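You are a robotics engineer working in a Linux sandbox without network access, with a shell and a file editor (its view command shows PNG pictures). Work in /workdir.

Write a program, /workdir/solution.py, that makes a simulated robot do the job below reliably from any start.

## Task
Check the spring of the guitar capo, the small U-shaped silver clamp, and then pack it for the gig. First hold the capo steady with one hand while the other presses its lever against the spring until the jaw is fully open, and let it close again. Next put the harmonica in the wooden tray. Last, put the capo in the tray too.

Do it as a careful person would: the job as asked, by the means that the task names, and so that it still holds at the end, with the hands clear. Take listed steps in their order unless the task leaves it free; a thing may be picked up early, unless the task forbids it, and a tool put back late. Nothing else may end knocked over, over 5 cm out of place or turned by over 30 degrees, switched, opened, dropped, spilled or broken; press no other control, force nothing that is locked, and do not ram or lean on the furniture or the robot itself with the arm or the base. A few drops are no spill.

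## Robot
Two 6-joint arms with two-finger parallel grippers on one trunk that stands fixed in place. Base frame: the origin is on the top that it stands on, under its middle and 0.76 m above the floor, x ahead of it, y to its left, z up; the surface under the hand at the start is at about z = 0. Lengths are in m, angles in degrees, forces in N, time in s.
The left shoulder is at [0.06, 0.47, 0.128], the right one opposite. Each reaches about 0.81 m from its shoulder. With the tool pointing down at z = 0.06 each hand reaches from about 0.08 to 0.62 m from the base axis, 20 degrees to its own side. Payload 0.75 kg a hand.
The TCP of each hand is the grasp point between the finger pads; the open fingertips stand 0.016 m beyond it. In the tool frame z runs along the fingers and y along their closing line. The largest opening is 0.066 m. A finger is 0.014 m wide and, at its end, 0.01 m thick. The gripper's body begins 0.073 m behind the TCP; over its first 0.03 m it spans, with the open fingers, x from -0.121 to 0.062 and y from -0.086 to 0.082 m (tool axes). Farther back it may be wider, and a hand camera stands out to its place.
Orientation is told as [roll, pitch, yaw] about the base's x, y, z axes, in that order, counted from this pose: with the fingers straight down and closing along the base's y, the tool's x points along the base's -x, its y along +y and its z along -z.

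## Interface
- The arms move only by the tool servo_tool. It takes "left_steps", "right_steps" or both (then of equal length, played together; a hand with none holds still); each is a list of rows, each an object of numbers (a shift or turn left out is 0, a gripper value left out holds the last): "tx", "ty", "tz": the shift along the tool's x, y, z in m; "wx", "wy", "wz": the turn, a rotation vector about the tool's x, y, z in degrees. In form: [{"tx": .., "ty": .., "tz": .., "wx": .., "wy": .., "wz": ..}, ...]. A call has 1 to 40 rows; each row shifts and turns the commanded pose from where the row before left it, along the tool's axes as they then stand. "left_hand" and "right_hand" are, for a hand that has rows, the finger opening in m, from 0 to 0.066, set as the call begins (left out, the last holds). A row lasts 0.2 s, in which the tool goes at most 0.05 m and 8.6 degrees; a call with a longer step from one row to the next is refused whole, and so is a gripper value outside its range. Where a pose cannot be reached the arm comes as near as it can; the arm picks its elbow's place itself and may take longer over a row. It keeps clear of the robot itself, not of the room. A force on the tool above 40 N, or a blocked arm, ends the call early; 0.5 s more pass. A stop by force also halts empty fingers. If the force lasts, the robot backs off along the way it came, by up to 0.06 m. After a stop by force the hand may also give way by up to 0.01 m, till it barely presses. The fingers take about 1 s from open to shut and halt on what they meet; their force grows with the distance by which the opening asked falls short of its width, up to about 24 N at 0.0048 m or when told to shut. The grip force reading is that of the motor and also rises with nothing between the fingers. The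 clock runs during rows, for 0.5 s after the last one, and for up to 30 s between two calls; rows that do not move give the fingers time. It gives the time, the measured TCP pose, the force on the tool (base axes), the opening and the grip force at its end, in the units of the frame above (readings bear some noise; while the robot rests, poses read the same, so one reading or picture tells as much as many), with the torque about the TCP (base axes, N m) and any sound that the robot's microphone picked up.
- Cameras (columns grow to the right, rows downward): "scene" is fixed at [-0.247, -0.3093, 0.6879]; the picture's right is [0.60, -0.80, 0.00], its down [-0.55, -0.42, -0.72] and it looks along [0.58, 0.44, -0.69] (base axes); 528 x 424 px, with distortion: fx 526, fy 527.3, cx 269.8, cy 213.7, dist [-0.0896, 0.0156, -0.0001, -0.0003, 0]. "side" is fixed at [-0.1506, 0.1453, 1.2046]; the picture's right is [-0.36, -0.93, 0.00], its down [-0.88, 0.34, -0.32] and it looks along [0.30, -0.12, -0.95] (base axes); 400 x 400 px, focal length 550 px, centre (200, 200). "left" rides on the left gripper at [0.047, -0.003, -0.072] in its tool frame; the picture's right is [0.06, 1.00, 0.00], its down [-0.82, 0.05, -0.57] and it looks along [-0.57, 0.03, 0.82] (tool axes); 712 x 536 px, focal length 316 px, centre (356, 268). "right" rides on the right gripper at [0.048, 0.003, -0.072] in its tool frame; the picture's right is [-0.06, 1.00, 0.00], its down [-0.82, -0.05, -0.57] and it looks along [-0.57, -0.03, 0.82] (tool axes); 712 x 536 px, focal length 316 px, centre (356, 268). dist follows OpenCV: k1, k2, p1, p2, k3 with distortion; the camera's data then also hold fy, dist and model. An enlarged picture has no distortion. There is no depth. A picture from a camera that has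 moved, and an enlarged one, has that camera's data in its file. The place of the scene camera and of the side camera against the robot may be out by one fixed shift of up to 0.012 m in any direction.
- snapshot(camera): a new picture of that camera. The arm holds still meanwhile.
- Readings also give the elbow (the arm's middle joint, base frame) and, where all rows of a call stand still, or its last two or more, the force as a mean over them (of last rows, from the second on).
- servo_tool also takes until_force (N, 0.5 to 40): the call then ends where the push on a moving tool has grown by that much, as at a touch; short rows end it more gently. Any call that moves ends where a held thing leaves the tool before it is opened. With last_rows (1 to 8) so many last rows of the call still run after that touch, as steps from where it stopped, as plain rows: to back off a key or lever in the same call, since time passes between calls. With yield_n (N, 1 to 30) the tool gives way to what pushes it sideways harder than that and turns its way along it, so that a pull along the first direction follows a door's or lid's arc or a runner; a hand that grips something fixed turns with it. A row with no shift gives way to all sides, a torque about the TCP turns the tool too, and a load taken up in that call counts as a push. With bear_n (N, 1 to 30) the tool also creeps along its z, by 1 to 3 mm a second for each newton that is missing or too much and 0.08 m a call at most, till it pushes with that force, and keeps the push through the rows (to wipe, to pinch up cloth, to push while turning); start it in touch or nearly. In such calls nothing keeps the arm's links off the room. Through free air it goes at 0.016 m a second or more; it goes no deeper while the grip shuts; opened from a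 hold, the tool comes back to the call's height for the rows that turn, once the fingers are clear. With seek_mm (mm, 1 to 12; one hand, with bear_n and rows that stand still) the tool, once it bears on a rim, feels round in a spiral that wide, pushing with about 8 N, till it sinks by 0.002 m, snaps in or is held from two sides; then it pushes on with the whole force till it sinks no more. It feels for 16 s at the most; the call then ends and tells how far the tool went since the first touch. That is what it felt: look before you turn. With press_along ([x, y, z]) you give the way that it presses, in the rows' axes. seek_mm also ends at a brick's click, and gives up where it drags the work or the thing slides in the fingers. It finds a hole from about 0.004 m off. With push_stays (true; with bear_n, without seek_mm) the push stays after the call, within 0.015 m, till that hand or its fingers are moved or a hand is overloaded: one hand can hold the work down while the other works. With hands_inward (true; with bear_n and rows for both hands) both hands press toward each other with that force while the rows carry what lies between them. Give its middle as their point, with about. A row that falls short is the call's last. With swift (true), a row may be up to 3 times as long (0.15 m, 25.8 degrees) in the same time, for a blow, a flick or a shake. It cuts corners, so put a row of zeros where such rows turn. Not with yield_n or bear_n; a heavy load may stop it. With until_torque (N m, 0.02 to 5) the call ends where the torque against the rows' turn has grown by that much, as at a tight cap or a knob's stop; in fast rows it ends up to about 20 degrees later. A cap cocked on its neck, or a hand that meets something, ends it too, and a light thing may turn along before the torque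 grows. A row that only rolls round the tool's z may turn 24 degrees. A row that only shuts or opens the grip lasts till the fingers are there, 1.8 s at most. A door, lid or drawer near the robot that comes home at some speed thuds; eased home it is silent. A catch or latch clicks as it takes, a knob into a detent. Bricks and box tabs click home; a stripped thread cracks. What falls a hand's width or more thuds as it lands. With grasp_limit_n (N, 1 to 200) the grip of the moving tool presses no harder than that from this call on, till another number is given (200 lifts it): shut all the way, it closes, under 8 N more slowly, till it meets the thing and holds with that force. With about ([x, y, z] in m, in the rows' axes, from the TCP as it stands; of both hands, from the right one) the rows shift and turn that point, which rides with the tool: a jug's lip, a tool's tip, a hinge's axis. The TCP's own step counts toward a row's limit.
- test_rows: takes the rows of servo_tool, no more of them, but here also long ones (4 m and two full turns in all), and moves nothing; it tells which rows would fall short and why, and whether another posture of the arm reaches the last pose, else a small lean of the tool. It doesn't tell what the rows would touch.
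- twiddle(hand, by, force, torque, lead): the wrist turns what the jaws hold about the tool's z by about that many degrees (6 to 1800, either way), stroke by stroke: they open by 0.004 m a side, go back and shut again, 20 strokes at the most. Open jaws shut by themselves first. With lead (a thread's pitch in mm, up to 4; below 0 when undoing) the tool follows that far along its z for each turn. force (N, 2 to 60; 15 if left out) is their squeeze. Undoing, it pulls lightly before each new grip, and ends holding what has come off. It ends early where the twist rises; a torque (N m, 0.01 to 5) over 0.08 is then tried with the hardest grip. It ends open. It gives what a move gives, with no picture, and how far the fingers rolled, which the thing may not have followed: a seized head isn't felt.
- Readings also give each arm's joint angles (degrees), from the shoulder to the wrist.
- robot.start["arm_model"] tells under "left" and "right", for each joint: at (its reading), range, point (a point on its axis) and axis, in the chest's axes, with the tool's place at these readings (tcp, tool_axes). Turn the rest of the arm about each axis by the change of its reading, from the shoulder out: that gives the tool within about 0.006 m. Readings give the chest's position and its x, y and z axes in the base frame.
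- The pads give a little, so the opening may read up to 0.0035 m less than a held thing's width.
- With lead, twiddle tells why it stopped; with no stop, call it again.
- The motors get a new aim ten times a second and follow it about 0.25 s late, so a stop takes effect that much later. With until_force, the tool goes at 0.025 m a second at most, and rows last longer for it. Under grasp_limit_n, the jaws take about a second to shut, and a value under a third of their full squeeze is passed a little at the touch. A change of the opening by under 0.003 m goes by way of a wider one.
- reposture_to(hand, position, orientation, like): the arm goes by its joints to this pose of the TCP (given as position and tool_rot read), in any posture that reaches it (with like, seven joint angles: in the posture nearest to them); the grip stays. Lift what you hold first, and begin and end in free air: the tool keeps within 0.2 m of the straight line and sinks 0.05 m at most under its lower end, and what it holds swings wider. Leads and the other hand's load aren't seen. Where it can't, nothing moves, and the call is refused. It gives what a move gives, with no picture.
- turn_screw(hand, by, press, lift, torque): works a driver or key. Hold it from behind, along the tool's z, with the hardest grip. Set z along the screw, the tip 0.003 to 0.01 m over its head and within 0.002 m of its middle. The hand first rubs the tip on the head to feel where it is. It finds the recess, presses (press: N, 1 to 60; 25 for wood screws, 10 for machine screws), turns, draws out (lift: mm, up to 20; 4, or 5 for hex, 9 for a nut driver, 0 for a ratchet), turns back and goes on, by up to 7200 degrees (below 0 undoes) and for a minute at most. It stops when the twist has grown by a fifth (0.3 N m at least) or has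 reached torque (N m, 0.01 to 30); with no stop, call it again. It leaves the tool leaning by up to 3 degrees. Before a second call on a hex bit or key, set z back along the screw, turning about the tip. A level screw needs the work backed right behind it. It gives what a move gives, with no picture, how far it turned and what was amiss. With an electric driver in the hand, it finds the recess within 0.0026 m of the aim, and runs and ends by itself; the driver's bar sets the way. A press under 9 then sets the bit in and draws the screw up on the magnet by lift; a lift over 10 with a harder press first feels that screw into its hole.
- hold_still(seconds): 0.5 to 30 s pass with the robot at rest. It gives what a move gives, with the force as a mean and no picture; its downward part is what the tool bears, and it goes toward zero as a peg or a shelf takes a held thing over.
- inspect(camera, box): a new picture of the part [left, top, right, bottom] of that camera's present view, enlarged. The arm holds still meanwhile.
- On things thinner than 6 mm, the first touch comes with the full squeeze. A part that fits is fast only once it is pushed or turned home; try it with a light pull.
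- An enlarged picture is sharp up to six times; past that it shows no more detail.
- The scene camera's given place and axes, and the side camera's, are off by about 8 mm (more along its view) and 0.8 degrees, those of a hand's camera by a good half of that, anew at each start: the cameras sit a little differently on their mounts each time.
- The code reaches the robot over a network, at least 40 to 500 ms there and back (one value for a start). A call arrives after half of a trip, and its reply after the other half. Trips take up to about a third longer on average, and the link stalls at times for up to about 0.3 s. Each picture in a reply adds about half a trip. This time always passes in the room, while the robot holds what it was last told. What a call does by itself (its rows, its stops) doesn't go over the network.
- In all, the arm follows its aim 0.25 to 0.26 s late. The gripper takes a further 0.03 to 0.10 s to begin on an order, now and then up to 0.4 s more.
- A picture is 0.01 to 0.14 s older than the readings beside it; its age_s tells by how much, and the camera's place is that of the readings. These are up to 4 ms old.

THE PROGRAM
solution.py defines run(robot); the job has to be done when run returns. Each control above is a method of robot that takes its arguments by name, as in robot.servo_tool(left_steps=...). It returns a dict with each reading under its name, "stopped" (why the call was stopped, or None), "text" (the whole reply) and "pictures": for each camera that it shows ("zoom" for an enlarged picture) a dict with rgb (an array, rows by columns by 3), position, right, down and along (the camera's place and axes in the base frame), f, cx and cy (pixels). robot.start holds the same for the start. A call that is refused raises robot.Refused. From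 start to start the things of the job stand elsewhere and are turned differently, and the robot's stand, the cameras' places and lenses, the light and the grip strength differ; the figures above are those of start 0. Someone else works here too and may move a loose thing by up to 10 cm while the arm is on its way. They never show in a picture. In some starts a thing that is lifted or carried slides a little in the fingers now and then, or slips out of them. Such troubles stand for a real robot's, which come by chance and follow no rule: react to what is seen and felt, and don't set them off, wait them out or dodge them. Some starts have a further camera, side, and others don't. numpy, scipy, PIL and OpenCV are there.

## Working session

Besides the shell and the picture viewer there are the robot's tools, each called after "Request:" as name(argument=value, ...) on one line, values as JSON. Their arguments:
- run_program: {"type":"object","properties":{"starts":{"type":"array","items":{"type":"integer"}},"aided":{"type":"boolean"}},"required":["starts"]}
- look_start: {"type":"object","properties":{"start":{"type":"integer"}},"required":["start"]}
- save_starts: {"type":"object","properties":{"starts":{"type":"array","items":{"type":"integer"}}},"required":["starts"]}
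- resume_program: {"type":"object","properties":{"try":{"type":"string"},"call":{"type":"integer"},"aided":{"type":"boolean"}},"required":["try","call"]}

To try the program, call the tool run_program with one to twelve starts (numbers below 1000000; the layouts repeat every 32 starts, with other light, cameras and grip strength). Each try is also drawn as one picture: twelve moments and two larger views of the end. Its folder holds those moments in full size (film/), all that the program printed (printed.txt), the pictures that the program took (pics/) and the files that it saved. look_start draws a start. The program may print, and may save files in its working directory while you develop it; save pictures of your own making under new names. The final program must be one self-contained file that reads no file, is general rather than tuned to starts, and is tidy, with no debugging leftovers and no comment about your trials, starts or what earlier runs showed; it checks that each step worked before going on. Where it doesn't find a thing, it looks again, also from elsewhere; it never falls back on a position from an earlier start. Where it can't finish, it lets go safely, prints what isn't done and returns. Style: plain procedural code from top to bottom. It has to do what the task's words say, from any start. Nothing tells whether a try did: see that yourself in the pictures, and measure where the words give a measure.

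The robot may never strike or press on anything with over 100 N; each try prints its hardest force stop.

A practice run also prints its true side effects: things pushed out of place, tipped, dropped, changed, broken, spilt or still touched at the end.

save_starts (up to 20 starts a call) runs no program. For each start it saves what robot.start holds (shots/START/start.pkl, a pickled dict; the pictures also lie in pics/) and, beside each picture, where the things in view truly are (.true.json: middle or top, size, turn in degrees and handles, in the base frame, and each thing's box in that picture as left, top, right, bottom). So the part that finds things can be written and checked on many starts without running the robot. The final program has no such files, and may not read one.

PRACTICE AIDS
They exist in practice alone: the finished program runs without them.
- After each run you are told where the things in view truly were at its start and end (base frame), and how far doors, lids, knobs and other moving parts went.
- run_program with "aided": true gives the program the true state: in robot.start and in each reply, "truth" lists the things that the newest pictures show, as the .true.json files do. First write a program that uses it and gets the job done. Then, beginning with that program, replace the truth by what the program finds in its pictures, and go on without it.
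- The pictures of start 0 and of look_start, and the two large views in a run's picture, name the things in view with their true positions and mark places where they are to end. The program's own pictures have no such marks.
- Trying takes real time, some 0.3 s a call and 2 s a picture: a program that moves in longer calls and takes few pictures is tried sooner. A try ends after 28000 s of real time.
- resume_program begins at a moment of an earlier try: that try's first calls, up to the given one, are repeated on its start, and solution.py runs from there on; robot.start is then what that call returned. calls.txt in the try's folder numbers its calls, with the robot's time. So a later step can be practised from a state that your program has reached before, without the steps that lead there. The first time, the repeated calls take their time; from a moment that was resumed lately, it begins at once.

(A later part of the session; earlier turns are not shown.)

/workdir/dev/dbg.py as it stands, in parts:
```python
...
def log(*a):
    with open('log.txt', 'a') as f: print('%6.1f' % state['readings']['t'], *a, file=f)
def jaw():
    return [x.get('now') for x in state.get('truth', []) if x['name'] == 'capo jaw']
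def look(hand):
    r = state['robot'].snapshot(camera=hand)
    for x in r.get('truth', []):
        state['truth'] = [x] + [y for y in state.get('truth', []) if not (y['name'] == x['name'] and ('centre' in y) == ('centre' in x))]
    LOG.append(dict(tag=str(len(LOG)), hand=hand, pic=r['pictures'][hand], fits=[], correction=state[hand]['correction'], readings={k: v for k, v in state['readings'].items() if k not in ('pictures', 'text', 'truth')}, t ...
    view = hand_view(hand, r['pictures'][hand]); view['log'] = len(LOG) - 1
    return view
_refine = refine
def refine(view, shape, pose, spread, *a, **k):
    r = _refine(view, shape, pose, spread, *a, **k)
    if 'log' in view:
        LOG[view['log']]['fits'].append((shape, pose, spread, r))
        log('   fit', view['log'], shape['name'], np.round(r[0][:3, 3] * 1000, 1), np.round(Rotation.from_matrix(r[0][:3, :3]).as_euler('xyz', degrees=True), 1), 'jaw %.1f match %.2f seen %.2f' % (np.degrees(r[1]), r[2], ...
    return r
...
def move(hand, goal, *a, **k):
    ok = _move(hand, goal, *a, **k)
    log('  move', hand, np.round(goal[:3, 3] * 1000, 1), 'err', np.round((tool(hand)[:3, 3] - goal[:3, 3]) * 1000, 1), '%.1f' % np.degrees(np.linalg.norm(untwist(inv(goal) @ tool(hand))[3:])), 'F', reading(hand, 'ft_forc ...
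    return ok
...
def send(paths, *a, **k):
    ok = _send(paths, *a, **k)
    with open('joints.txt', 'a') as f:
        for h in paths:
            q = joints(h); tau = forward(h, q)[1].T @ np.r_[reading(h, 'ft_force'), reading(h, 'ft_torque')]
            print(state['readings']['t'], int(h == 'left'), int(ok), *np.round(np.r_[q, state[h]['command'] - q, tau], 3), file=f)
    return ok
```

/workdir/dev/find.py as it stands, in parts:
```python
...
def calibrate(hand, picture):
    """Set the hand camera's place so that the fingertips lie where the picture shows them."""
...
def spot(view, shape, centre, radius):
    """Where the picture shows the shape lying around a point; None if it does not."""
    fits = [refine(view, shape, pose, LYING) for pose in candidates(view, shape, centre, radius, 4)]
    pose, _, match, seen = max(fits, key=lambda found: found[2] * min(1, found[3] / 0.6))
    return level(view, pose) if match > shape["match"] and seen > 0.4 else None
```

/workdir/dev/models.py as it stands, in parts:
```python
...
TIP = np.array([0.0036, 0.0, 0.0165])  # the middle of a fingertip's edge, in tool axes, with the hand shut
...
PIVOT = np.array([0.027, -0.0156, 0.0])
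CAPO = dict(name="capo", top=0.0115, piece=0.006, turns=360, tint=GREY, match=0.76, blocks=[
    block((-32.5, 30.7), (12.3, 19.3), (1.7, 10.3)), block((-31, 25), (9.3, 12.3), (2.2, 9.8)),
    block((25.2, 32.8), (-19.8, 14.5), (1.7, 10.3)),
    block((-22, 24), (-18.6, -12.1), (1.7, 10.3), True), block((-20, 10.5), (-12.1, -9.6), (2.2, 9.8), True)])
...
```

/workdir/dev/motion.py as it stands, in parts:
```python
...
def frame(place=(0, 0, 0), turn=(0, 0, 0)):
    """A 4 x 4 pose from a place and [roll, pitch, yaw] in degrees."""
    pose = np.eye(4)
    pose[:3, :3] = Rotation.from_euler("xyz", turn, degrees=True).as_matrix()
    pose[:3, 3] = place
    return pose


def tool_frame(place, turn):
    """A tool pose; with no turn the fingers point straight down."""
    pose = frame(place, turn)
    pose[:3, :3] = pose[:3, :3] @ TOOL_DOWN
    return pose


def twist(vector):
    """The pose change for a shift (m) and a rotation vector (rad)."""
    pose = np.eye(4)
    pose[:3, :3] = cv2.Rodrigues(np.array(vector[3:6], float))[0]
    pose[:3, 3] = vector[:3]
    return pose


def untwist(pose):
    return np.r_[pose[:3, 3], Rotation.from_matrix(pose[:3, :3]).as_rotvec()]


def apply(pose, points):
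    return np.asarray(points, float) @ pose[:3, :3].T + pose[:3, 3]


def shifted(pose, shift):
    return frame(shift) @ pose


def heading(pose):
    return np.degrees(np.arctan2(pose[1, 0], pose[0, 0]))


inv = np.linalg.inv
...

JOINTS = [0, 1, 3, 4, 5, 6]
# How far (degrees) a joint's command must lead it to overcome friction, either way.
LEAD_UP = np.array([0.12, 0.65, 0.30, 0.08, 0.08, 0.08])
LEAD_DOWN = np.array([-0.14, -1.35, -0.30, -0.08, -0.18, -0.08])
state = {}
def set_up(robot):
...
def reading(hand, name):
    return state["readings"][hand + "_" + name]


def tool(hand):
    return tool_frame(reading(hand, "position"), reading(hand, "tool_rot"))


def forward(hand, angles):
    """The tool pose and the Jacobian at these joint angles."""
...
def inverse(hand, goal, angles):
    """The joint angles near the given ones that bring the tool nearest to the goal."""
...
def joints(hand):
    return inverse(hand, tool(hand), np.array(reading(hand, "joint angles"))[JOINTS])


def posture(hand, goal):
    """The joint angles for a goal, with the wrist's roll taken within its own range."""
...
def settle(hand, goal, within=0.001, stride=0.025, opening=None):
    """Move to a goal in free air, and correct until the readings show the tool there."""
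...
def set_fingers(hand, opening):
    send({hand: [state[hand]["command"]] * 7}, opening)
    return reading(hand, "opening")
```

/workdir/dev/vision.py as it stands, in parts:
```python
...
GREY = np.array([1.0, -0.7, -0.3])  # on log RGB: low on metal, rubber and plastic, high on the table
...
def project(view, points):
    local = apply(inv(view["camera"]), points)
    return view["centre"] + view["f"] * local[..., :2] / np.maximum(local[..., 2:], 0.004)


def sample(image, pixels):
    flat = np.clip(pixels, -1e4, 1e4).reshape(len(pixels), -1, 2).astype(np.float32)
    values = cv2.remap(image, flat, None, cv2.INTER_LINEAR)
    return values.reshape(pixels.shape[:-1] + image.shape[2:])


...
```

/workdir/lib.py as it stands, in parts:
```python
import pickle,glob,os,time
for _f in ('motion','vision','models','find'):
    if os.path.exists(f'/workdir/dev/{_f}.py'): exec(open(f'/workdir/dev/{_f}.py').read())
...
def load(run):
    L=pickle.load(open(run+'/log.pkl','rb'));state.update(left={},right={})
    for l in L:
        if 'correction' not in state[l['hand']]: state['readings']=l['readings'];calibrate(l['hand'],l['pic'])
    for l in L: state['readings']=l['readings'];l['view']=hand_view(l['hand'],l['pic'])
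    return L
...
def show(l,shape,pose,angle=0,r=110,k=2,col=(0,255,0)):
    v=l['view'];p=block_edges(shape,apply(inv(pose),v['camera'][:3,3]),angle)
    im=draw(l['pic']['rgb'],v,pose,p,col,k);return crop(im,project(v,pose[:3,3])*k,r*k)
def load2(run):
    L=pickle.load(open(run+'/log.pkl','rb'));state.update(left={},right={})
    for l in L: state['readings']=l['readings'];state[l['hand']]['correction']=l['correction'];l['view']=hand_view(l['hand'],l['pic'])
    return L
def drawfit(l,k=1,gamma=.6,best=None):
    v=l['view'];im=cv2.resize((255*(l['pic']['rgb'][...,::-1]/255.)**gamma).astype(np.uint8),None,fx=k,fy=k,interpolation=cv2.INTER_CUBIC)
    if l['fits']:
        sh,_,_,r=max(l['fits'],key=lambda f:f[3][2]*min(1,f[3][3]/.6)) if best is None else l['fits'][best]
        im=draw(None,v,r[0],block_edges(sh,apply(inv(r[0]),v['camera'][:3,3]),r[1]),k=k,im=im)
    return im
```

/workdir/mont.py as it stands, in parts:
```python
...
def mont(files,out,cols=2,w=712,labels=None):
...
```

```bash
cd /workdir && sed -i 's/match=0.76, blocks/match=0.68, blocks/' dev/models.py && cat dev/motion.py dev/vision.py dev/models.py dev/find.py dev/dbg.py dev/p6.py > solution.py && cat mont.py
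```

```text
import cv2,numpy as np,sys,os
def mont(files,out,cols=2,w=712,labels=None):
    ims=[]
    for i,f in enumerate(files):
        im=cv2.imread(f) if isinstance(f,str) else f
        h=int(w*0.753)
        s=min(w/im.shape[1],h/im.shape[0])
        im=cv2.resize(im,None,fx=s,fy=s,interpolation=cv2.INTER_AREA if s<1 else cv2.INTER_CUBIC)
        c=np.zeros((h,w,3),np.uint8); c[:im.shape[0],:im.shape[1]]=im[:h,:w]
        lab=labels[i] if labels else (os.path.basename(f)[:-4] if isinstance(f,str) else str(i))
        cv2.putText(c,lab,(4,16),0,0.55,(0,255,255),1); ims.append(c)
    while len(ims)%cols: ims.append(np.zeros_like(ims[0]))
    cv2.imwrite(out,np.vstack([np.hstack(ims[i:i+cols]) for i in range(0,len(ims),cols)]))
if __name__=='__main__':
    mont(sys.argv[4:],sys.argv[1],int(sys.argv[2]),int(sys.argv[3]))
```

Request:
run_program(starts=[0], aided=true)

```text
start 0: the program ran to its end; ended at 140 s after 45 calls; force stops 0; side effects: capo is still touched; picture: runs/012_start0/film.png
truly, at the start (base frame, m): guitar capo middle [0.336, -0.143, 0.006], turned -36.0 degrees; capo jaw middle [0.328, -0.154, 0.006], turned to -0.0 degrees (shut 0.0, open 25.0); harmonica middle [0.209, 0.177, 0.011], turned 50.0 degrees; wooden tray top [0.17, 0.03, 0.006], turned 0.0 degrees; patch lead middle [0.258, -0.225, 0.011]; aa battery middle [0.3, 0.0, 0.007], turned 0.0 degrees; patch lead plug middle [0.199, -0.181, 0.018], turned -90.0 degrees; drive gain knob middle [0.166, -0.148, 0.043], turned to 135.0 degrees (shut 0.0, open 270.0); drive tone knob middle [0.166, -0.182, 0.043], turned to 135.0 degrees (shut 0.0, open 270.0); patch lead plug middle [0.199, -0.269, 0.018], turned -90.0 degrees; wooden tray middle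 [0.17, 0.03, 0.023], turned 0.0 degrees; echo time knob middle [0.166, -0.268, 0.043], turned to 135.0 degrees (shut 0.0, open 270.0); echo mix knob middle [0.166, -0.302, 0.043], turned to 135.0 degrees (shut 0.0, open 270.0); drive pedal middle [0.13, -0.165, 0.018], turned -90.0 degrees; drive pedal footswitch middle [0.094, -0.165, 0.046], slid to -0.0 (shut 0.0, open 0.002); echo pedal middle [0.13, -0.285, 0.018], turned -90.0 degrees
truly, at the end (base frame, m): guitar capo middle [0.406, -0.106, 0.126], turned -90.0 degrees; capo jaw middle [0.391, -0.106, 0.126], turned to -0.0 degrees (shut 0.0, open 25.0); harmonica middle [0.209, 0.177, 0.011], turned 50.0 degrees; wooden tray top [0.17, 0.03, 0.006], turned 0.0 degrees; aa battery middle [0.3, 0.0, 0.007], turned 0.0 degrees; patch lead middle [0.258, -0.225, 0.011]; patch lead plug middle [0.199, -0.181, 0.018], turned -90.0 degrees; drive gain knob middle [0.166, -0.148, 0.043], turned to 135.0 degrees (shut 0.0, open 270.0); wooden tray middle [0.17, 0.03, 0.023], turned 0.0 degrees; power strip switch middle [0.502, 0.365, 0.04], turned to 12.0 degrees (shut -12.0, open 12.0); drive tone knob middle [0.166, -0.182, 0.043], turned to 135.0 degrees (shut 0.0, open 270.0); patch lead plug middle [0.199, -0.269, 0.018], turned -90.0 degrees; drive pedal middle [0.13, -0.165, 0.018], turned -90.0 degrees; echo time knob middle [0.166, -0.268, 0.043], turned to 135.0 degrees (shut 0.0, open 270.0); drive pedal footswitch middle [0.094, -0.165, 0.046], slid to -0.0 (shut 0.0, open 0.002); echo mix knob middle [0.166, -0.302, 0.043], turned to 135.0 degrees (shut 0.0, open 270.0)
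truly, parts that move: capo jaw turns from 0 (shut) to 25 (open) degrees: -0 at the start, -0 to -0 on the way, -0 at the end; drive gain knob turns from 0 (shut) to 270 (open) degrees: 135 at the start, 135 to 135 on the way, 135 at the end; drive tone knob turns from 0 (shut) to 270 (open) degrees: 135 at the start, 135 to 135 on the way, 135 at the end; echo time knob turns from 0 (shut) to 270 (open) degrees: 135 at the start, 135 to 135 on the way, 135 at the end; echo mix knob turns from 0 (shut) to 270 (open) degrees: 135 at the start, 135 to 135 on the way, 135 at the end; drive pedal footswitch slides from 0 (shut) to 2 (open) mm: -0 at the start, -0 to -0 on the way, -0 at the end; power strip switch turns from -12 (shut) to 12 (open) degrees: 12 at the start, 12 to 12 on the way, 12 at the end
```

```bash
cd /workdir && cut -c1-170 runs/012_start0/log.txt | tail -42; ls runs/012_start0/pics; cat > v.py <<'E'
import sys
exec(open('lib.py').read())
L=load2(sys.argv[1]); idx=eval(sys.argv[2]) if len(sys.argv)>2 else range(len(L))
cols=int(sys.argv[3]) if len(sys.argv)>3 else 2; w=int(sys.argv[4]) if len(sys.argv)>4 else 712
mont([drawfit(L[i]) for i in idx],'pics/m.png',cols,w,[f"{i%len(L)} {L[i]['hand']}" for i in idx])
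E
python v.py runs/012_start0 "[8,9,12,13]"
```

```text
  23.1   move right [ 325.2 -116.4   58. ] err [0.3 0.3 0.5] 0.2 F [3.0, 3.1, 6.1] open 0.0502 
  23.1    fit 2 capo [ 339.5 -142.9    0.3] [  2.4   0.7 -35.3] jaw -0.0 match 0.73 seen 0.89
  23.1    fit 2 capo [ 338.2 -142.1   -2.1] [ -0.    0.4 145.2] jaw 0.0 match 0.57 seen 1.00
  23.1    fit 2 capo [ 355.7 -116.3    1.3] [ -0.3  -0.3 144.6] jaw 0.0 match 0.31 seen 0.97
  23.1    fit 2 capo [ 323.8 -131.5   -0.3] [ -1.4  -1.9 144.5] jaw -0.0 match 0.47 seen 0.96
  28.0   move right [ 326.  -115.9   34.6] err [0.1 0.4 0.3] 0.1 F [3.3, 3.1, 6.2] open 0.0197 
  28.0    fit 3 capo [ 337.8 -142.2   -1.3] [  0.5   1.2 -35.5] jaw -0.0 match 0.70 seen 0.89
  28.0    fit 3 capo [ 336.2 -141.5   -4. ] [  0.4  -1.2 144.3] jaw -0.0 match 0.63 seen 0.82
  28.0    fit 3 capo [ 329.9 -136.4   -2.6] [  0.1  -1.6 144.1] jaw -0.0 match 0.66 seen 0.79
  28.0    fit 3 capo [ 319.2 -129.1   -1.2] [  0.4  -0.  -35.3] jaw -0.0 match 0.49 seen 0.82
  32.7   move right [ 324.6 -115.2   17.9] err [-0.3 -0.5 -1.3] 0.3 F [1.5, 2.4, 5.8] open 0.0197 
  35.2 shut 0.0089 23.9
  37.2   move right [ 324.  -115.9   66. ] err [-2.1 -1.9 -2.9] 0.4 F [-2.2, -0.1, -9.9] open 0.0088 
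  37.2    fit 5 capo [ 336.2 -145.7   45.3] [ -1.   -0.8 -34.8] jaw -0.0 match 0.83 seen 0.62
  37.2 held [ 0.0012 -0.0001  0.0007 -0.012  -0.0159  0.0075]
  50.0   move right [420. -80. 140.] err [1.9 0.9 0.8] 0.1 F [-19.7, -21.9, -8.5] open 0.0088 
  55.8   move right [420. -40. 135.] err [-0.5  0.4 -1.4] 0.2 F [13.6, 7.9, -7.0] open 0.0088 
  61.2   move left [380. 150. 170.] err [ 1.1 -0.3  3.4] 0.7 F [5.7, -6.1, 6.4] open 0.06 
  66.7   move left [460.3  49.6 172.3] err [-0.4 -0.3 -5.4] 0.8 F [14.8, -7.5, -3.7] open 0.06 
  68.3   move left [460.3  49.6 172.3] err [ 0.3  0.  -1.9] 0.2 F [1.8, -2.4, -6.9] open 0.06 
  68.3    fit 6 capo [432.7 -15.8 157.1] [  0.5 -75.8  89.1] jaw -0.0 match 0.82 seen 0.60
  68.3    fit 7 capo [438.1 -14.1 162.6] [  0.2 -77.3  88.2] jaw -0.0 match 0.45 seen 1.00
  71.2   move left [464.2  18.9 164.1] err [-1.8  0.8  0.9] 0.3 F [-12.8, 10.7, 1.8] open 0.06 
  72.7   move left [464.2  18.9 164.1] err [-0.1 -0.2 -0.7] 0.2 F [-13.8, 8.5, 1.6] open 0.06 
  72.7    fit 8 capo [432.4 -15.9 158. ] [  0.4 -75.8  89. ] jaw -0.0 match 0.83 seen 0.60
  72.7    fit 9 capo [440.1 -17.5 157.8] [  0.1 -76.3  88.3] jaw 0.0 match 0.44 seen 0.86
  76.3   move left [456.6  78.3 180. ] err [ 2.4 -1.6  2.2] 0.5 F [14.7, -8.8, -4.0] open 0.06 
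  82.0   move left [380. 150. 170.] err [0.1 1.9 1. ] 0.5 F [14.8, -14.2, 4.2] open 0.06 
  87.9   move right [420. -80. 140.] err [ 0.9 -0.6 -2.3] 0.1 F [21.2, 22.6, 5.2] open 0.0088 
  98.0   move right [420. -80. 140.] err [-0.3  0.8  5.7] 0.3 F [-7.7, -8.1, -5.5] open 0.0088 
 103.5   move right [420. -40. 100.] err [-0.7 -0.9 -2.8] 0.4 F [15.2, 8.7, -7.2] open 0.0088 
 113.3   move left [380. 150. 170.] err [-1.8 -1.1 -0.7] 0.4 F [-9.0, 7.6, -2.2] open 0.06 
 120.3   move left [355.3  28.3  96.7] err [-0.1 -1.5 -0.2] 0.5 F [10.7, -7.8, -7.6] open 0.06 
 120.3    fit 10 capo [403.4 -32.9  69. ] [ -1.3  69.5 -90.2] jaw 0.0 match 0.95 seen 0.62
 120.3    fit 11 capo [398.3 -40.1  67.7] [  0.   69.  -90.4] jaw -0.0 match 0.32 seen 0.94
 122.7   move left [361.1  -1.6  87. ] err [-0.6  1.9 -2.3] 0.6 F [-7.4, 8.7, 2.8] open 0.06 
 124.1   move left [361.1  -1.6  87. ] err [ 0.5  0.6 -1. ] 0.2 F [-8.4, 7.5, 4.7] open 0.06 
 124.1    fit 12 capo [403.2 -33.   69.5] [ -1.   69.4 -90. ] jaw -0.0 match 0.94 seen 0.62
 124.1    fit 13 capo [409.1 -35.1  68.3] [  0.2  68.1 -88.7] jaw -0.0 match 0.29 seen 0.87
 127.2   move left [349.8  56.4 105.7] err [1.8 0.  1. ] 0.3 F [8.5, -11.3, -6.8] open 0.06 
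 134.0   move left [380. 150. 170.] err [ 0.4 -0.1 -0.7] 0.4 F [14.1, -12.1, 2.7] open 0.06 
 139.6   move right [420. -80. 140.] err [-0.2 -0.4 -3.7] 0.4 F [3.6, 2.7, -6.5] open 0.0088 
000_left.json
000_left.png
000_right.json
000_right.png
000_scene.json
000_scene.png
000_side.json
000_side.png
002_right.json
002_right.png
005_right.json
005_right.png
008_right.json
008_right.png
010_right.json
010_right.png
013_right.json
013_right.png
016_right.json
016_right.png
027_right.json
027_right.png
028_left.json
028_left.png
032_right.json
032_right.png
033_left.json
033_left.png
034_scene.json
034_scene.png
050_right.json
050_right.png
051_left.json
051_left.png
054_right.json
054_right.png
055_left.json
055_left.png
056_scene.json
056_scene.png
```

View /workdir/pics/m.png

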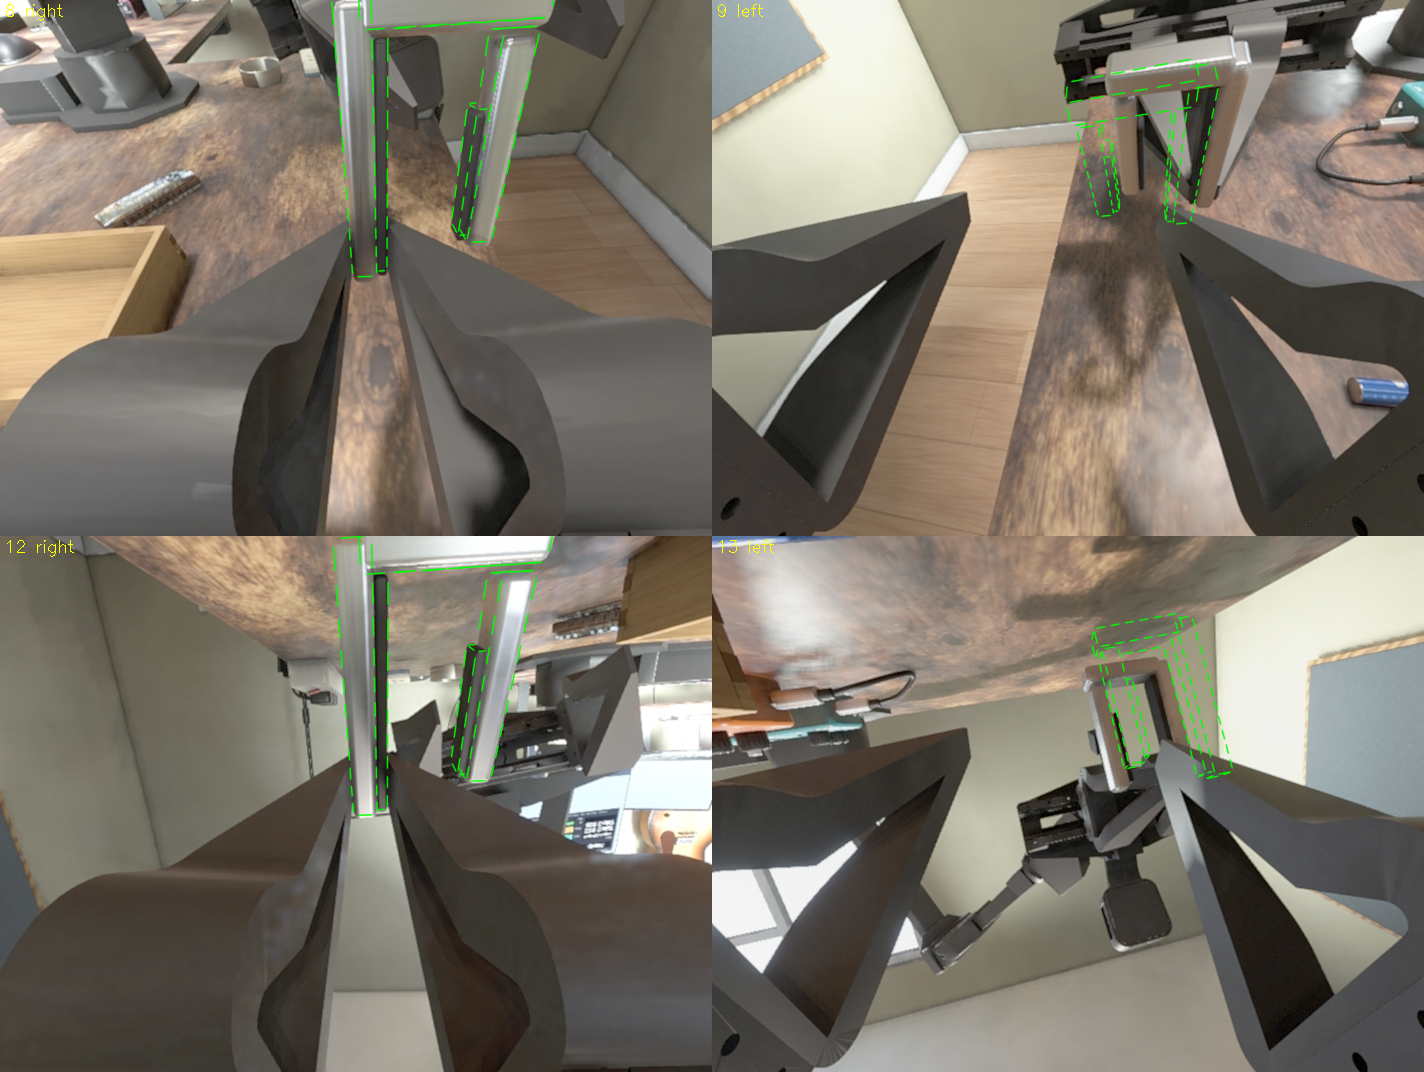

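```bash
cd /workdir
cat > t10.py <<'E'
exec(open('lib.py').read())
L=load2('runs/012_start0')
def evidence(view, pose, pieces, tint, blur, reach):
    middle = project(view, apply(pose, pieces[:, :3]))
    half = project(view, apply(pose, pieces[:, :3] + pieces[:, 3:6])) - middle
    across = half[:, ::-1] * [1, -1] / (np.linalg.norm(half, axis=1, keepdims=True) + 1e-9)
    outward = project(view, apply(pose, pieces[:, :3] + 0.001 * pieces[:, 6:9])) - middle
    across *= np.where(np.sum(across * outward, axis=1, keepdims=True) < 0, -1, 1)
    offsets = np.arange(-reach, reach + 0.25, 0.5)
    pixels = (middle[:, None, None] + offsets[:, None, None] * across[:, None, None]
              + np.linspace(-0.85, 0.85, 7)[:, None] * half[:, None, None])
    profile = sample(view["colours"], pixels).mean(axis=2)
    clear = minimum_filter1d(sample(view["clear"], pixels).min(axis=2), int(4 * blur) + 3, axis=1) > 0.99
    step = gaussian_filter1d(profile, 2 * blur, axis=1, order=1, mode="nearest") * 2 * np.hypot(blur, 1) * 2.5
    colour, light = step @ tint / 0.06, step.mean(axis=2) / 0.25
    strength = pieces[:, 9:11].sum(axis=1,keepdims=True) * np.minimum(np.log1p(colour ** 2+light ** 2),2)
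    return strength, clear, middle, across
ims=[]
for i in (7,9,11,13):
    l=L[i];v=l['view'];_,pose,_,_=l['fits'][0];t=time.time();R=[]
    for dx in np.arange(-3,3.1)*0.005:
        for dy in np.arange(-3,3.1)*0.005:
            p=shifted(pose,v['camera'][:3,:3]@[dx,dy,0])
            R.append(refine(v,CAPO,p,[0.006]*3+[0.04]*3+[1e-6],(0.25,0.12,0.06)))
    R.sort(key=lambda r:-r[2])
    print(i,time.time()-t)
    for r in R[:6]: print('  ',untwist(inv(pose)@r[0])*[1e3,1e3,1e3,57,57,57],round(r[2],2),round(r[3],2))
    ims.append(show(l,CAPO,R[0][0],r=130))
mont(ims,'pics/m.png',4,400)
E
python t10.py
```

```text
7 6.050444841384888
   [-1.4731  6.0775 13.1938 -2.4392  0.7368 -0.1596] 0.94 1.0
   [-1.4485  6.0587 13.1432 -2.5102  0.7151 -0.1793] 0.94 1.0
   [-1.3039  6.0431 12.988  -2.4156  0.7957 -0.1303] 0.94 1.0
   [-1.0947  5.9381 12.6962 -2.5748  0.8278 -0.1676] 0.94 1.0
   [-1.3568  6.0203 13.0696 -2.4073  0.8394 -0.1287] 0.94 1.0
   [-1.3333  6.0285 13.0119 -2.3037  0.7812 -0.159 ] 0.94 1.0
9 5.974464654922485
   [-0.7368  4.1909 13.0649 -3.4828  0.0343 -0.6092] 0.95 1.0
   [-0.9711  4.3698 13.543  -2.9839  0.4924 -0.6362] 0.94 1.0
   [-0.9115  4.3392 13.3757 -3.2674  0.3204 -0.6627] 0.94 1.0
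   [-0.8645  4.3309 13.4279 -3.052   0.5806 -0.7022] 0.94 1.0
   [ 8.2701  4.2932  3.7493 -1.3363  5.8123  1.2962] 0.9 1.0
   [ 4.7     4.4213 11.8608  0.2337 -4.7463  0.1598] 0.84 1.0
11 5.8429625034332275
   [-8.7081 -1.2366 20.1559  3.8081 -1.5616 -0.7597] 0.97 0.88
   [-8.8217 -1.3476 19.9372  3.7794 -1.5416 -0.5818] 0.97 0.88
   [-8.736  -1.2813 20.0943  3.7637 -1.4776 -0.5672] 0.97 0.88
   [-8.8651 -1.3391 19.8344  3.9239 -1.6211 -0.5053] 0.97 0.88
   [-8.9249 -1.3978 19.6486  3.7421 -1.5962 -0.4534] 0.97 0.88
   [-8.8227 -1.3571 19.823   3.8894 -1.6339 -0.5979] 0.97 0.88
13 6.228799819946289
   [-8.734   0.1867 19.5632  3.7588 -1.3306 -0.5663] 0.99 0.79
   [-8.7049  0.1858 19.6077  3.6967 -1.3154 -0.5224] 0.99 0.79
   [-8.9059  0.107  19.1963  3.8132 -1.2772 -0.5095] 0.99 0.79
   [-8.7888  0.2265 19.6149  4.106  -1.0719 -0.6208] 0.99 0.79
   [-8.7766  0.1731 19.476   3.8235 -1.2213 -0.5776] 0.99 0.79
   [-8.9107  0.0835 19.3479  3.757  -1.1063 -0.5069] 0.99 0.79
```

View /workdir/pics/m.png

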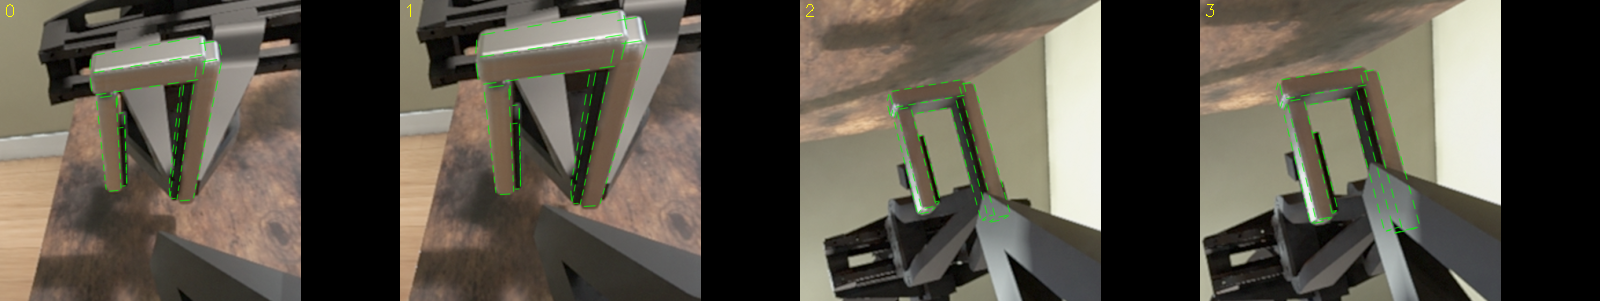

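```bash
cd /workdir && python - <<'E'
s=open('dev/vision.py').read()
s=s.replace('''    colour, light = step @ tint / 0.06, step.mean(axis=2) / 0.25
    strength = pieces[:, 9:10] * np.log1p(np.maximum(colour, 0) ** 2) + pieces[:, 10:11] * np.log1p(light ** 2)
''','''    light = step.mean(axis=2) / 0.25
    if tint is None:
        strength = (pieces[:, 9:10] + pieces[:, 10:11]) * np.minimum(np.log1p((step @ GREY / 0.06) ** 2 + light ** 2), 2)
    else:
        strength = pieces[:, 9:10] * np.log1p(np.maximum(step @ tint / 0.06, 0) ** 2) + pieces[:, 10:11] * np.log1p(light ** 2)
''')
open('dev/vision.py','w').write(s)
E
cat > dev/p7.py <<'E'

LIFTED = dict(CAPO, tint=None)
def across(view, guess, n, step):
    fits = [_refine(view, LIFTED, shifted(guess, view['camera'][:3, :3] @ [dx, dy, 0]), [0.008] * 3 + [0.04] * 3 + [1e-6], (0.25, 0.12, 0.06))
            for dx in np.arange(-n, n + 1) * step for dy in np.arange(-n, n + 1) * step]
    best = max(fits, key=lambda r: r[2])
    return refine(view, LIFTED, best[0], [0.004] * 3 + [0.03] * 3 + [1e-6], (0.12, 0.06))[0]
def jaw_of(view, pose):
    fits = [_refine(view, LIFTED, pose, [0.0015] * 3 + [0.04] * 3 + [0.06], (0.25, 0.12, 0.06), a) for a in np.radians(np.arange(0, 26, 5))]
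    best = max(fits, key=lambda r: r[2])
    return refine(view, LIFTED, best[0], [0.001] * 3 + [0.02] * 3 + [0.03], (0.12, 0.06), best[1])

def go(robot):
    for hand in ('left', 'right'): calibrate(hand, robot.start['pictures'][hand])
    move('right', tool_frame([0.29, -0.13, 0.23], [0, 0, 0]))
    pose = spot(look('right'), CAPO, (0.38, -0.12), 0.2)
    grip = tool_frame([0.009, 0.0143, 0.002], [0, 0, 0]) @ frame(-TIP)
    for height in (0.09, 0.04, 0.016):
        settle('right', shifted(pose @ grip, [0, 0, height]), 0.002 if height > 0.03 else 0.001, opening=0.02 if height < 0.03 else 0.05)
        pose = spot(look('right'), CAPO, pose[:2, 3], 0.1)
    move('right', pose @ grip)
    log('shut', set_fingers('right', 0), reading('right', 'finger_force'))
    held = inv(tool('right')) @ pose
    move('right', shifted(tool('right'), [0, 0, 0.05]))
    IN = [0.003] * 3 + [0.08] * 3 + [1e-6]
    held = inv(tool('right')) @ refine(look('right'), CAPO, tool('right') @ held, IN)[0]
    log('held', untwist(grip @ held))
    move('right', tool_frame([0.42, -0.04, 0.095], [0, 55, -90]))
    capo = tool('right') @ held
    press = frame([-0.021, -0.001, 0.004]) @ frame(turn=[0, 60, 0]) @ frame([0.002, 0, 0.011]) @ frame(-TIP)
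    move('left', tool_frame([0.38, 0.15, 0.2], [0, 0, -90]), opening=0)
    for back, n in ((0.06, 2), (0.03, 1), (0.018, 0)):
        settle('left', capo @ press @ frame([0, 0, -back]), 0.0015)
        capo = across(look('left'), capo, n, 0.009 if n == 2 else 0.004)
        log('offset', untwist(inv(tool('right') @ held) @ capo))
    move('left', capo @ press); 
    def report():
        r = jaw_of(look('right'), tool('right') @ held)
        l = jaw_of(look('left'), capo)
        log('open', reading('left', 'opening'), reading('left', 'finger_force'), 'true', jaw(), 'held', untwist(inv(tool('right') @ held) @ r[0]) * [1e3, 1e3, 1e3, 57, 57, 57], 'tip', apply(inv(l[0]) @ tool('left'), TIP) * 1000)
    report()
    robot.snapshot(camera='scene')
    lead = state['left']['command'] - joints('left')
    for O in (0.005, 0.009, 0.013, 0.017, 0.021, 0.025, 0.029, 0.033, 0.02, 0.01, 0):
        goal = capo @ frame([0, -max(O - 0.006, 0) / 2, 0]) @ press
        send({'left': [inverse('left', goal, joints('left')) + lead] * 5}, O)
        log('asked', O); report()
    move('left', capo @ press @ frame([0, 0, -0.06])); report()
E
cat > mk.sh <<'E'
cd /workdir; cat dev/motion.py dev/vision.py dev/models.py dev/find.py dev/dbg.py "$@" > solution.py
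E
sh mk.sh dev/p7.py
```

```text
(no output)
```

Request:
run_program(starts=[0], aided=true)

```text
start 0: the program crashed; ended at 16 s after 8 calls; force stops 0; side effects: none; picture: runs/013_start0/film.png
truly, at the start (base frame, m): guitar capo middle [0.336, -0.143, 0.006], turned -36.0 degrees; capo jaw middle [0.328, -0.154, 0.006], turned to -0.0 degrees (shut 0.0, open 25.0); harmonica middle [0.209, 0.177, 0.011], turned 50.0 degrees; wooden tray top [0.17, 0.03, 0.006], turned 0.0 degrees; patch lead middle [0.258, -0.225, 0.011]; aa battery middle [0.3, 0.0, 0.007], turned 0.0 degrees; patch lead plug middle [0.199, -0.181, 0.018], turned -90.0 degrees; drive gain knob middle [0.166, -0.148, 0.043], turned to 135.0 degrees (shut 0.0, open 270.0); drive tone knob middle [0.166, -0.182, 0.043], turned to 135.0 degrees (shut 0.0, open 270.0); patch lead plug middle [0.199, -0.269, 0.018], turned -90.0 degrees; wooden tray middle [0.17, 0.03, 0.023], turned 0.0 degrees; echo time knob middle [0.166, -0.268, 0.043], turned to 135.0 degrees (shut 0.0, open 270.0); echo mix knob middle [0.166, -0.302, 0.043], turned to 135.0 degrees (shut 0.0, open 270.0); drive pedal middle [0.13, -0.165, 0.018], turned -90.0 degrees; drive pedal footswitch middle [0.094, -0.165, 0.046], slid to -0.0 (shut 0.0, open 0.002); echo pedal middle [0.13, -0.285, 0.018], turned -90.0 degrees
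truly, at the end (base frame, m): guitar capo middle [0.351, -0.208, 0.006], turned -38.0 degrees; capo jaw middle [0.342, -0.219, 0.006], turned to -0.0 degrees (shut 0.0, open 25.0); harmonica middle [0.209, 0.177, 0.011], turned 50.0 degrees; wooden tray top [0.17, 0.03, 0.006], turned 0.0 degrees; patch lead middle [0.258, -0.225, 0.011]; aa battery middle [0.3, 0.0, 0.007], turned 0.0 degrees; patch lead plug middle [0.199, -0.181, 0.018], turned -90.0 degrees; drive gain knob middle [0.166, -0.148, 0.043], turned to 135.0 degrees (shut 0.0, open 270.0); drive tone knob middle [0.166, -0.182, 0.043], turned to 135.0 degrees (shut 0.0, open 270.0); patch lead plug middle [0.199, -0.269, 0.018], turned -90.0 degrees; echo time knob middle [0.166, -0.268, 0.043], turned to 135.0 degrees (shut 0.0, open 270.0); drive pedal middle [0.13, -0.165, 0.018], turned -90.0 degrees; echo mix knob middle [0.166, -0.302, 0.043], turned to 135.0 degrees (shut 0.0, open 270.0); wooden tray middle [0.17, 0.03, 0.023], turned 0.0 degrees; drive pedal footswitch middle [0.094, -0.165, 0.046], slid to -0.0 (shut 0.0, open 0.002); echo pedal middle [0.13, -0.285, 0.018], turned -90.0 degrees
truly, parts that move: capo jaw turns from 0 (shut) to 25 (open) degrees: -0 at the start, -0 to -0 on the way, -0 at the end; drive gain knob turns from 0 (shut) to 270 (open) degrees: 135 at the start, 135 to 135 on the way, 135 at the end; drive tone knob turns from 0 (shut) to 270 (open) degrees: 135 at the start, 135 to 135 on the way, 135 at the end; echo time knob turns from 0 (shut) to 270 (open) degrees: 135 at the start, 135 to 135 on the way, 135 at the end; echo mix knob turns from 0 (shut) to 270 (open) degrees: 135 at the start, 135 to 135 on the way, 135 at the end; drive pedal footswitch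 slides from 0 (shut) to 2 (open) mm: -0 at the start, -0 to -0 on the way, -0 at the end
Traceback (most recent call last):
  File "solution.py", line 482, in run
    else: state['truth'] = truth0; go(robot)
                                   ~~^^^^^^^
  File "solution.py", line 510, in go
    settle('right', shifted(pose @ grip, [0, 0, height]), 0.002 if height > 0.03 else 0.001, opening=0.02 if height < 0.03 else 0.05)
                            ~~~~~^~~~~~
ValueError: matmul: Input operand 0 does not have enough dimensions (has 0, gufunc core with signature (n?,k),(k,m?)->(n?,m?) requires 1)
```

```bash
cd /workdir && cut -c1-200 runs/013_start0/log.txt | sed -n '/held \[/,$p'
```

```text
(no output)
```

```bash
cd /workdir && cut -c1-200 runs/013_start0/log.txt; python v.py runs/013_start0 "range(len(L))" 3 520
```

```text
   3.6   move right [ 290. -130.  230.] err [-0.6 -0.3  0.9] 0.1 F [12.0, 15.0, 6.4] open 0.0661 
   3.6    fit 0 capo [ 336.8 -146.4    6.6] [ -1.3   0.8 -35.7] jaw 0.0 match 0.99 seen 1.00
   3.6    fit 0 capo [ 338.1 -146.9    6.4] [  1.1  -0.3 144.1] jaw -0.0 match 0.78 seen 1.00
   3.6    fit 0 capo [301.2 -24.7  12.2] [  0.1   2.5 177.1] jaw -0.0 match 0.55 seen 1.00
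   3.6    fit 0 capo [ 337.7 -146.6    4.4] [ -1.1  -0.2 -36.1] jaw 0.0 match 0.99 seen 1.00
   9.1   move right [ 356.4 -142.3  112.1] err [0.4 2.7 0.5] 0.4 F [3.1, 3.8, 6.1] open 0.0502 
  10.5   move right [ 356.4 -142.3  112.1] err [ 1.  -0.5 -1.5] 0.2 F [12.1, 15.2, 1.3] open 0.0502 
  10.5    fit 1 capo [ 337.9 -144.8   -1.5] [ -0.2  -2.1 -35.1] jaw 0.0 match 0.91 seen 1.00
  10.5    fit 1 capo [ 349.3 -153.2   -4.3] [  0.9   1.4 143.6] jaw -0.0 match 0.53 seen 1.00
  10.5    fit 1 capo [ 358.  -143.2   -6.4] [   1.8    0.  -125. ] jaw 0.0 match 0.42 seen 1.00
  10.5    fit 1 capo [ 340.7 -162.9    2.1] [-1.7  0.4 54. ] jaw -0.0 match 0.39 seen 1.00
  13.9   move right [ 356.3 -140.3   57.8] err [ 1.3 -0.6  2.2] 0.6 F [4.2, 1.7, 6.1] open 0.0502 
  15.4   move right [ 356.3 -140.3   57.8] err [-0.6  0.4 -0.1] 0.2 F [-3.5, -4.6, 3.1] open 0.0502 
  15.4    fit 2 capo [ 285.3 -209.7    1.9] [ -0.1  -0.2 -86.9] jaw 0.0 match 0.14 seen 0.96
  15.4    fit 2 capo [ 283.  -201.5   -0.5] [  0.4  -0.1 100.8] jaw -0.0 match 0.17 seen 1.00
  15.4    fit 2 capo [ 284.8 -215.3    1.8] [ 0.5 -0.6 96.1] jaw -0.0 match 0.15 seen 0.98
  15.4    fit 2 capo [ 294.4 -203.4   -1. ] [ -1.8  -0.7 137.2] jaw -0.0 match 0.17 seen 1.00
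```

View /workdir/pics/m.png

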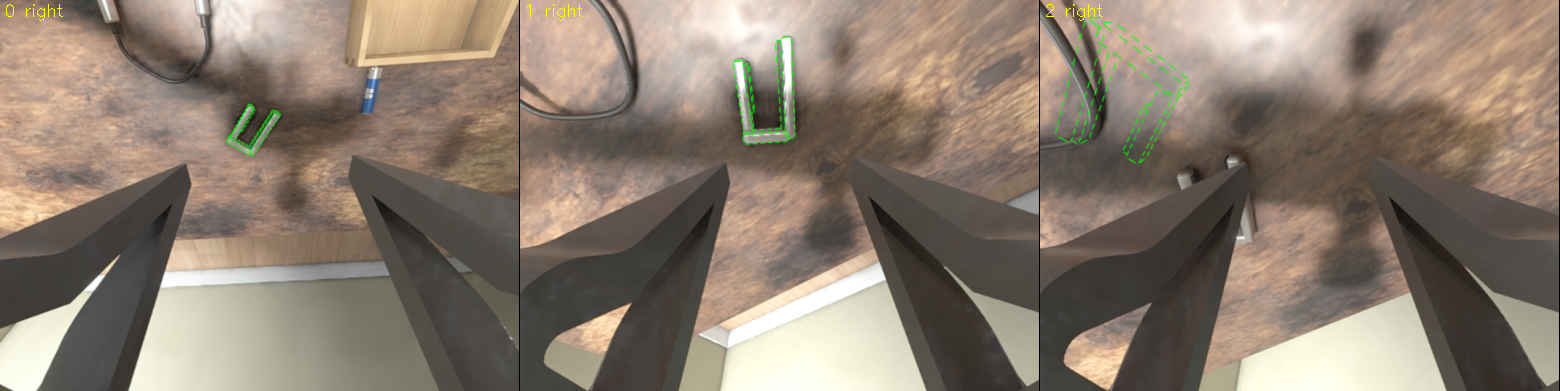

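```bash
cd /workdir && cat > t11.py <<'E'
exec(open('lib.py').read())
class R: start=pickle.load(open('shots/0/start.pkl','rb'))
set_up(R)
for h in ('left','right'):
    a=state[h];print(h,a['points'],a['axes'],a['at'],apply(inv(a['home']),a['points']))
    print(np.linalg.norm(np.diff(a['points'],axis=0),axis=1),np.linalg.norm(a['points'][4]-a['points'][2]))
    g=tool_frame([0.35,0,0.1],[0,0,0]);print(posture(h,g),posture(h,g@frame(turn=[0,0,10])))
E
python t11.py; cat tru.py | head -20
```

```text
left [[0.0601 0.4704 0.08  ]
 [0.0601 0.4704 0.128 ]
 [0.1579 0.343  0.3883]
 [0.2785 0.1859 0.4163]
 [0.3388 0.1074 0.4302]
 [0.3379 0.1086 0.3255]] [[ 0.      0.     -1.    ]
 [ 0.7932  0.6089  0.    ]
 [ 0.7932  0.6089  0.    ]
 [-0.603   0.7855 -0.1396]
 [ 0.7932  0.609   0.0007]
 [ 0.008  -0.0117  0.9999]] [52.49 20.44 61.53 -0.04 98.84 52.41] [[ 0.2761  0.3588  0.1567]
 [ 0.2765  0.3593  0.1087]
 [ 0.1805  0.235  -0.1538]
 [ 0.0601  0.0783 -0.1845]
 [-0.0002  0.     -0.1997]
 [-0.      0.     -0.095 ]]
[0.048  0.3059 0.2    0.1    0.1047] 0.29997963264195127
[58.345  44.4513 45.6816  0.0417 89.8887 58.2963] [58.3458 44.4559 45.6732  0.0372 89.8986 48.2972]
right [[ 0.0601 -0.4696  0.08  ]
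 [ 0.0601 -0.4696  0.128 ]
 [ 0.1685 -0.3675  0.3952]
 [ 0.3141 -0.2303  0.3951]
 [ 0.3869 -0.1618  0.3951]
 [ 0.3859 -0.1627  0.2904]] [[ 0.      0.      1.    ]
 [-0.6857  0.7279  0.    ]
 [-0.6857  0.7279  0.    ]
 [ 0.7279  0.6857 -0.0001]
 [-0.6857  0.7279  0.0003]
 [-0.0096 -0.0086 -0.9999]] [43.29 17.92 72.09  0.02 90.73 43.17] [[ 0.3244 -0.3046  0.1209]
 [ 0.3248 -0.3051  0.0729]
 [ 0.2186 -0.2054 -0.1961]
 [ 0.0728 -0.0684 -0.1985]
 [-0.     -0.     -0.1997]
 [ 0.     -0.     -0.095 ]]
[0.048  0.3059 0.2001 0.1    0.1047] 0.30001843276705514
[58.3106 44.2135 46.1356  0.041  89.6765 58.2674] [58.3105 44.2092 46.1438  0.0446 89.6654 68.2673]
import json,glob,numpy as np
def truth(s):
    d={}
    for f in glob.glob(f'/workdir/shots/{s}/pics/*.true.json'):
      for t in json.load(open(f))['things']:
        if 'centre' in t: d.setdefault(t['name'],t)
    return d
```

```bash
cd /workdir && cat >> dev/motion.py <<'E'


def within_reach(hand, goal):
    """The goal, leaned outward about the fingertips and rolled back as far as the arm's limits demand."""
    shoulder, tip = state[hand]["points"][1], apply(goal, TIP)
    axis = np.cross(tip - shoulder, [0, 0, 1])
    for lean in np.radians(np.arange(0, 50)):
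        pose = frame(tip) @ twist(np.r_[0, 0, 0, lean * axis / np.linalg.norm(axis)]) @ frame(-tip) @ goal
        if np.linalg.norm(apply(pose, WRIST) - shoulder) < 0.588:
            break
    angles = posture(hand, pose)
    return forward(hand, np.r_[angles[:5], np.clip(angles[5], -171, 171)])[0]
E
python - <<'E'
s=open('/workdir/dev/motion.py').read()
s=s.replace('''JOINTS = [0, 1, 3, 4, 5, 6]
''','''JOINTS = [0, 1, 3, 4, 5, 6]
WRIST = np.array([0.0, 0.0, -0.2])  # where the wrist's axes meet, in tool axes
''')
open('/workdir/dev/motion.py','w').write(s)
E
cat > dev/pick.py <<'E'

# ---------------------------------------------------------------- picking up

LOOKOUTS = dict(right=[(0.34, -0.12), (0.46, -0.12), (0.22, -0.12), (0.40, 0.02), (0.38, -0.28)],
                left=[(0.19, 0.25), (0.31, 0.25), (0.08, 0.25), (0.40, 0.15), (0.25, 0.10)])


def rise(hand, height):
    lack = height - tool(hand)[2, 3]
    if lack > 0.005:
        move(hand, within_reach(hand, shifted(tool(hand), [0, 0, lack])))


def search(hand, shape, last=None):
    """Look for a thing from above: over its last known place first, then from several other places."""
    for x, y in ([] if last is None else [last[:2, 3]]) + LOOKOUTS[hand]:
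        rise(hand, 0.12)
        move(hand, within_reach(hand, tool_frame([x - 0.02, y, 0.23], [0, 0, 0])), stride=0.035)
        pose = spot(look(hand), shape, (x + 0.03, y), 0.22)
        if pose is not None:
            return pose
    return None


def come_down(hand, shape, pose, grip, opening):
    """Lower the open fingers around a lying thing in stages, looking again at each; None if it is lost."""
    for height in (0.09, 0.04, 0.016):
        hover = within_reach(hand, shifted(pose @ grip, [0, 0, height]))
        settle(hand, hover, 0.003 if height > 0.02 else 0.0012, opening=0.05 if height > 0.02 else opening)
        found = spot(look(hand), shape, pose[:2, 3], 0.03)
        if found is None or abs((heading(found) - heading(pose) + 90) % 180 - 90) > 15:
            return None
        if abs(untwist(inv(pose) @ found)[5]) > 1:
            found = found @ frame(turn=[0, 0, 180])
        if height < 0.02 and np.linalg.norm(found[:2, 3] - pose[:2, 3]) > 0.008:
            return None
        pose = found
    return pose if move(hand, within_reach(hand, pose @ grip), free=False) else None
E
python - <<'E'
s=open('/workdir/dev/p7.py').read()
a=s.index("    move('right', tool_frame([0.29");b=s.index("    log('shut'")
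s=s[:a]+'''    grip = tool_frame([0.009, 0.0143, 0.002], [0, 0, 0]) @ frame(-TIP)
    last = None
    while True:
        last = search('right', CAPO, last)
        pose = come_down('right', CAPO, last, grip, 0.02)
        if pose is not None: break
'''+s[b:]
open('/workdir/dev/p7.py','w').write(s)
E
sed -i 's#dev/find.py#dev/find.py dev/pick.py#' mk.sh; sed -i "s/'models','find')/'models','find','pick')/" lib.py; sh mk.sh dev/p7.py
```

```text
(no output)
```

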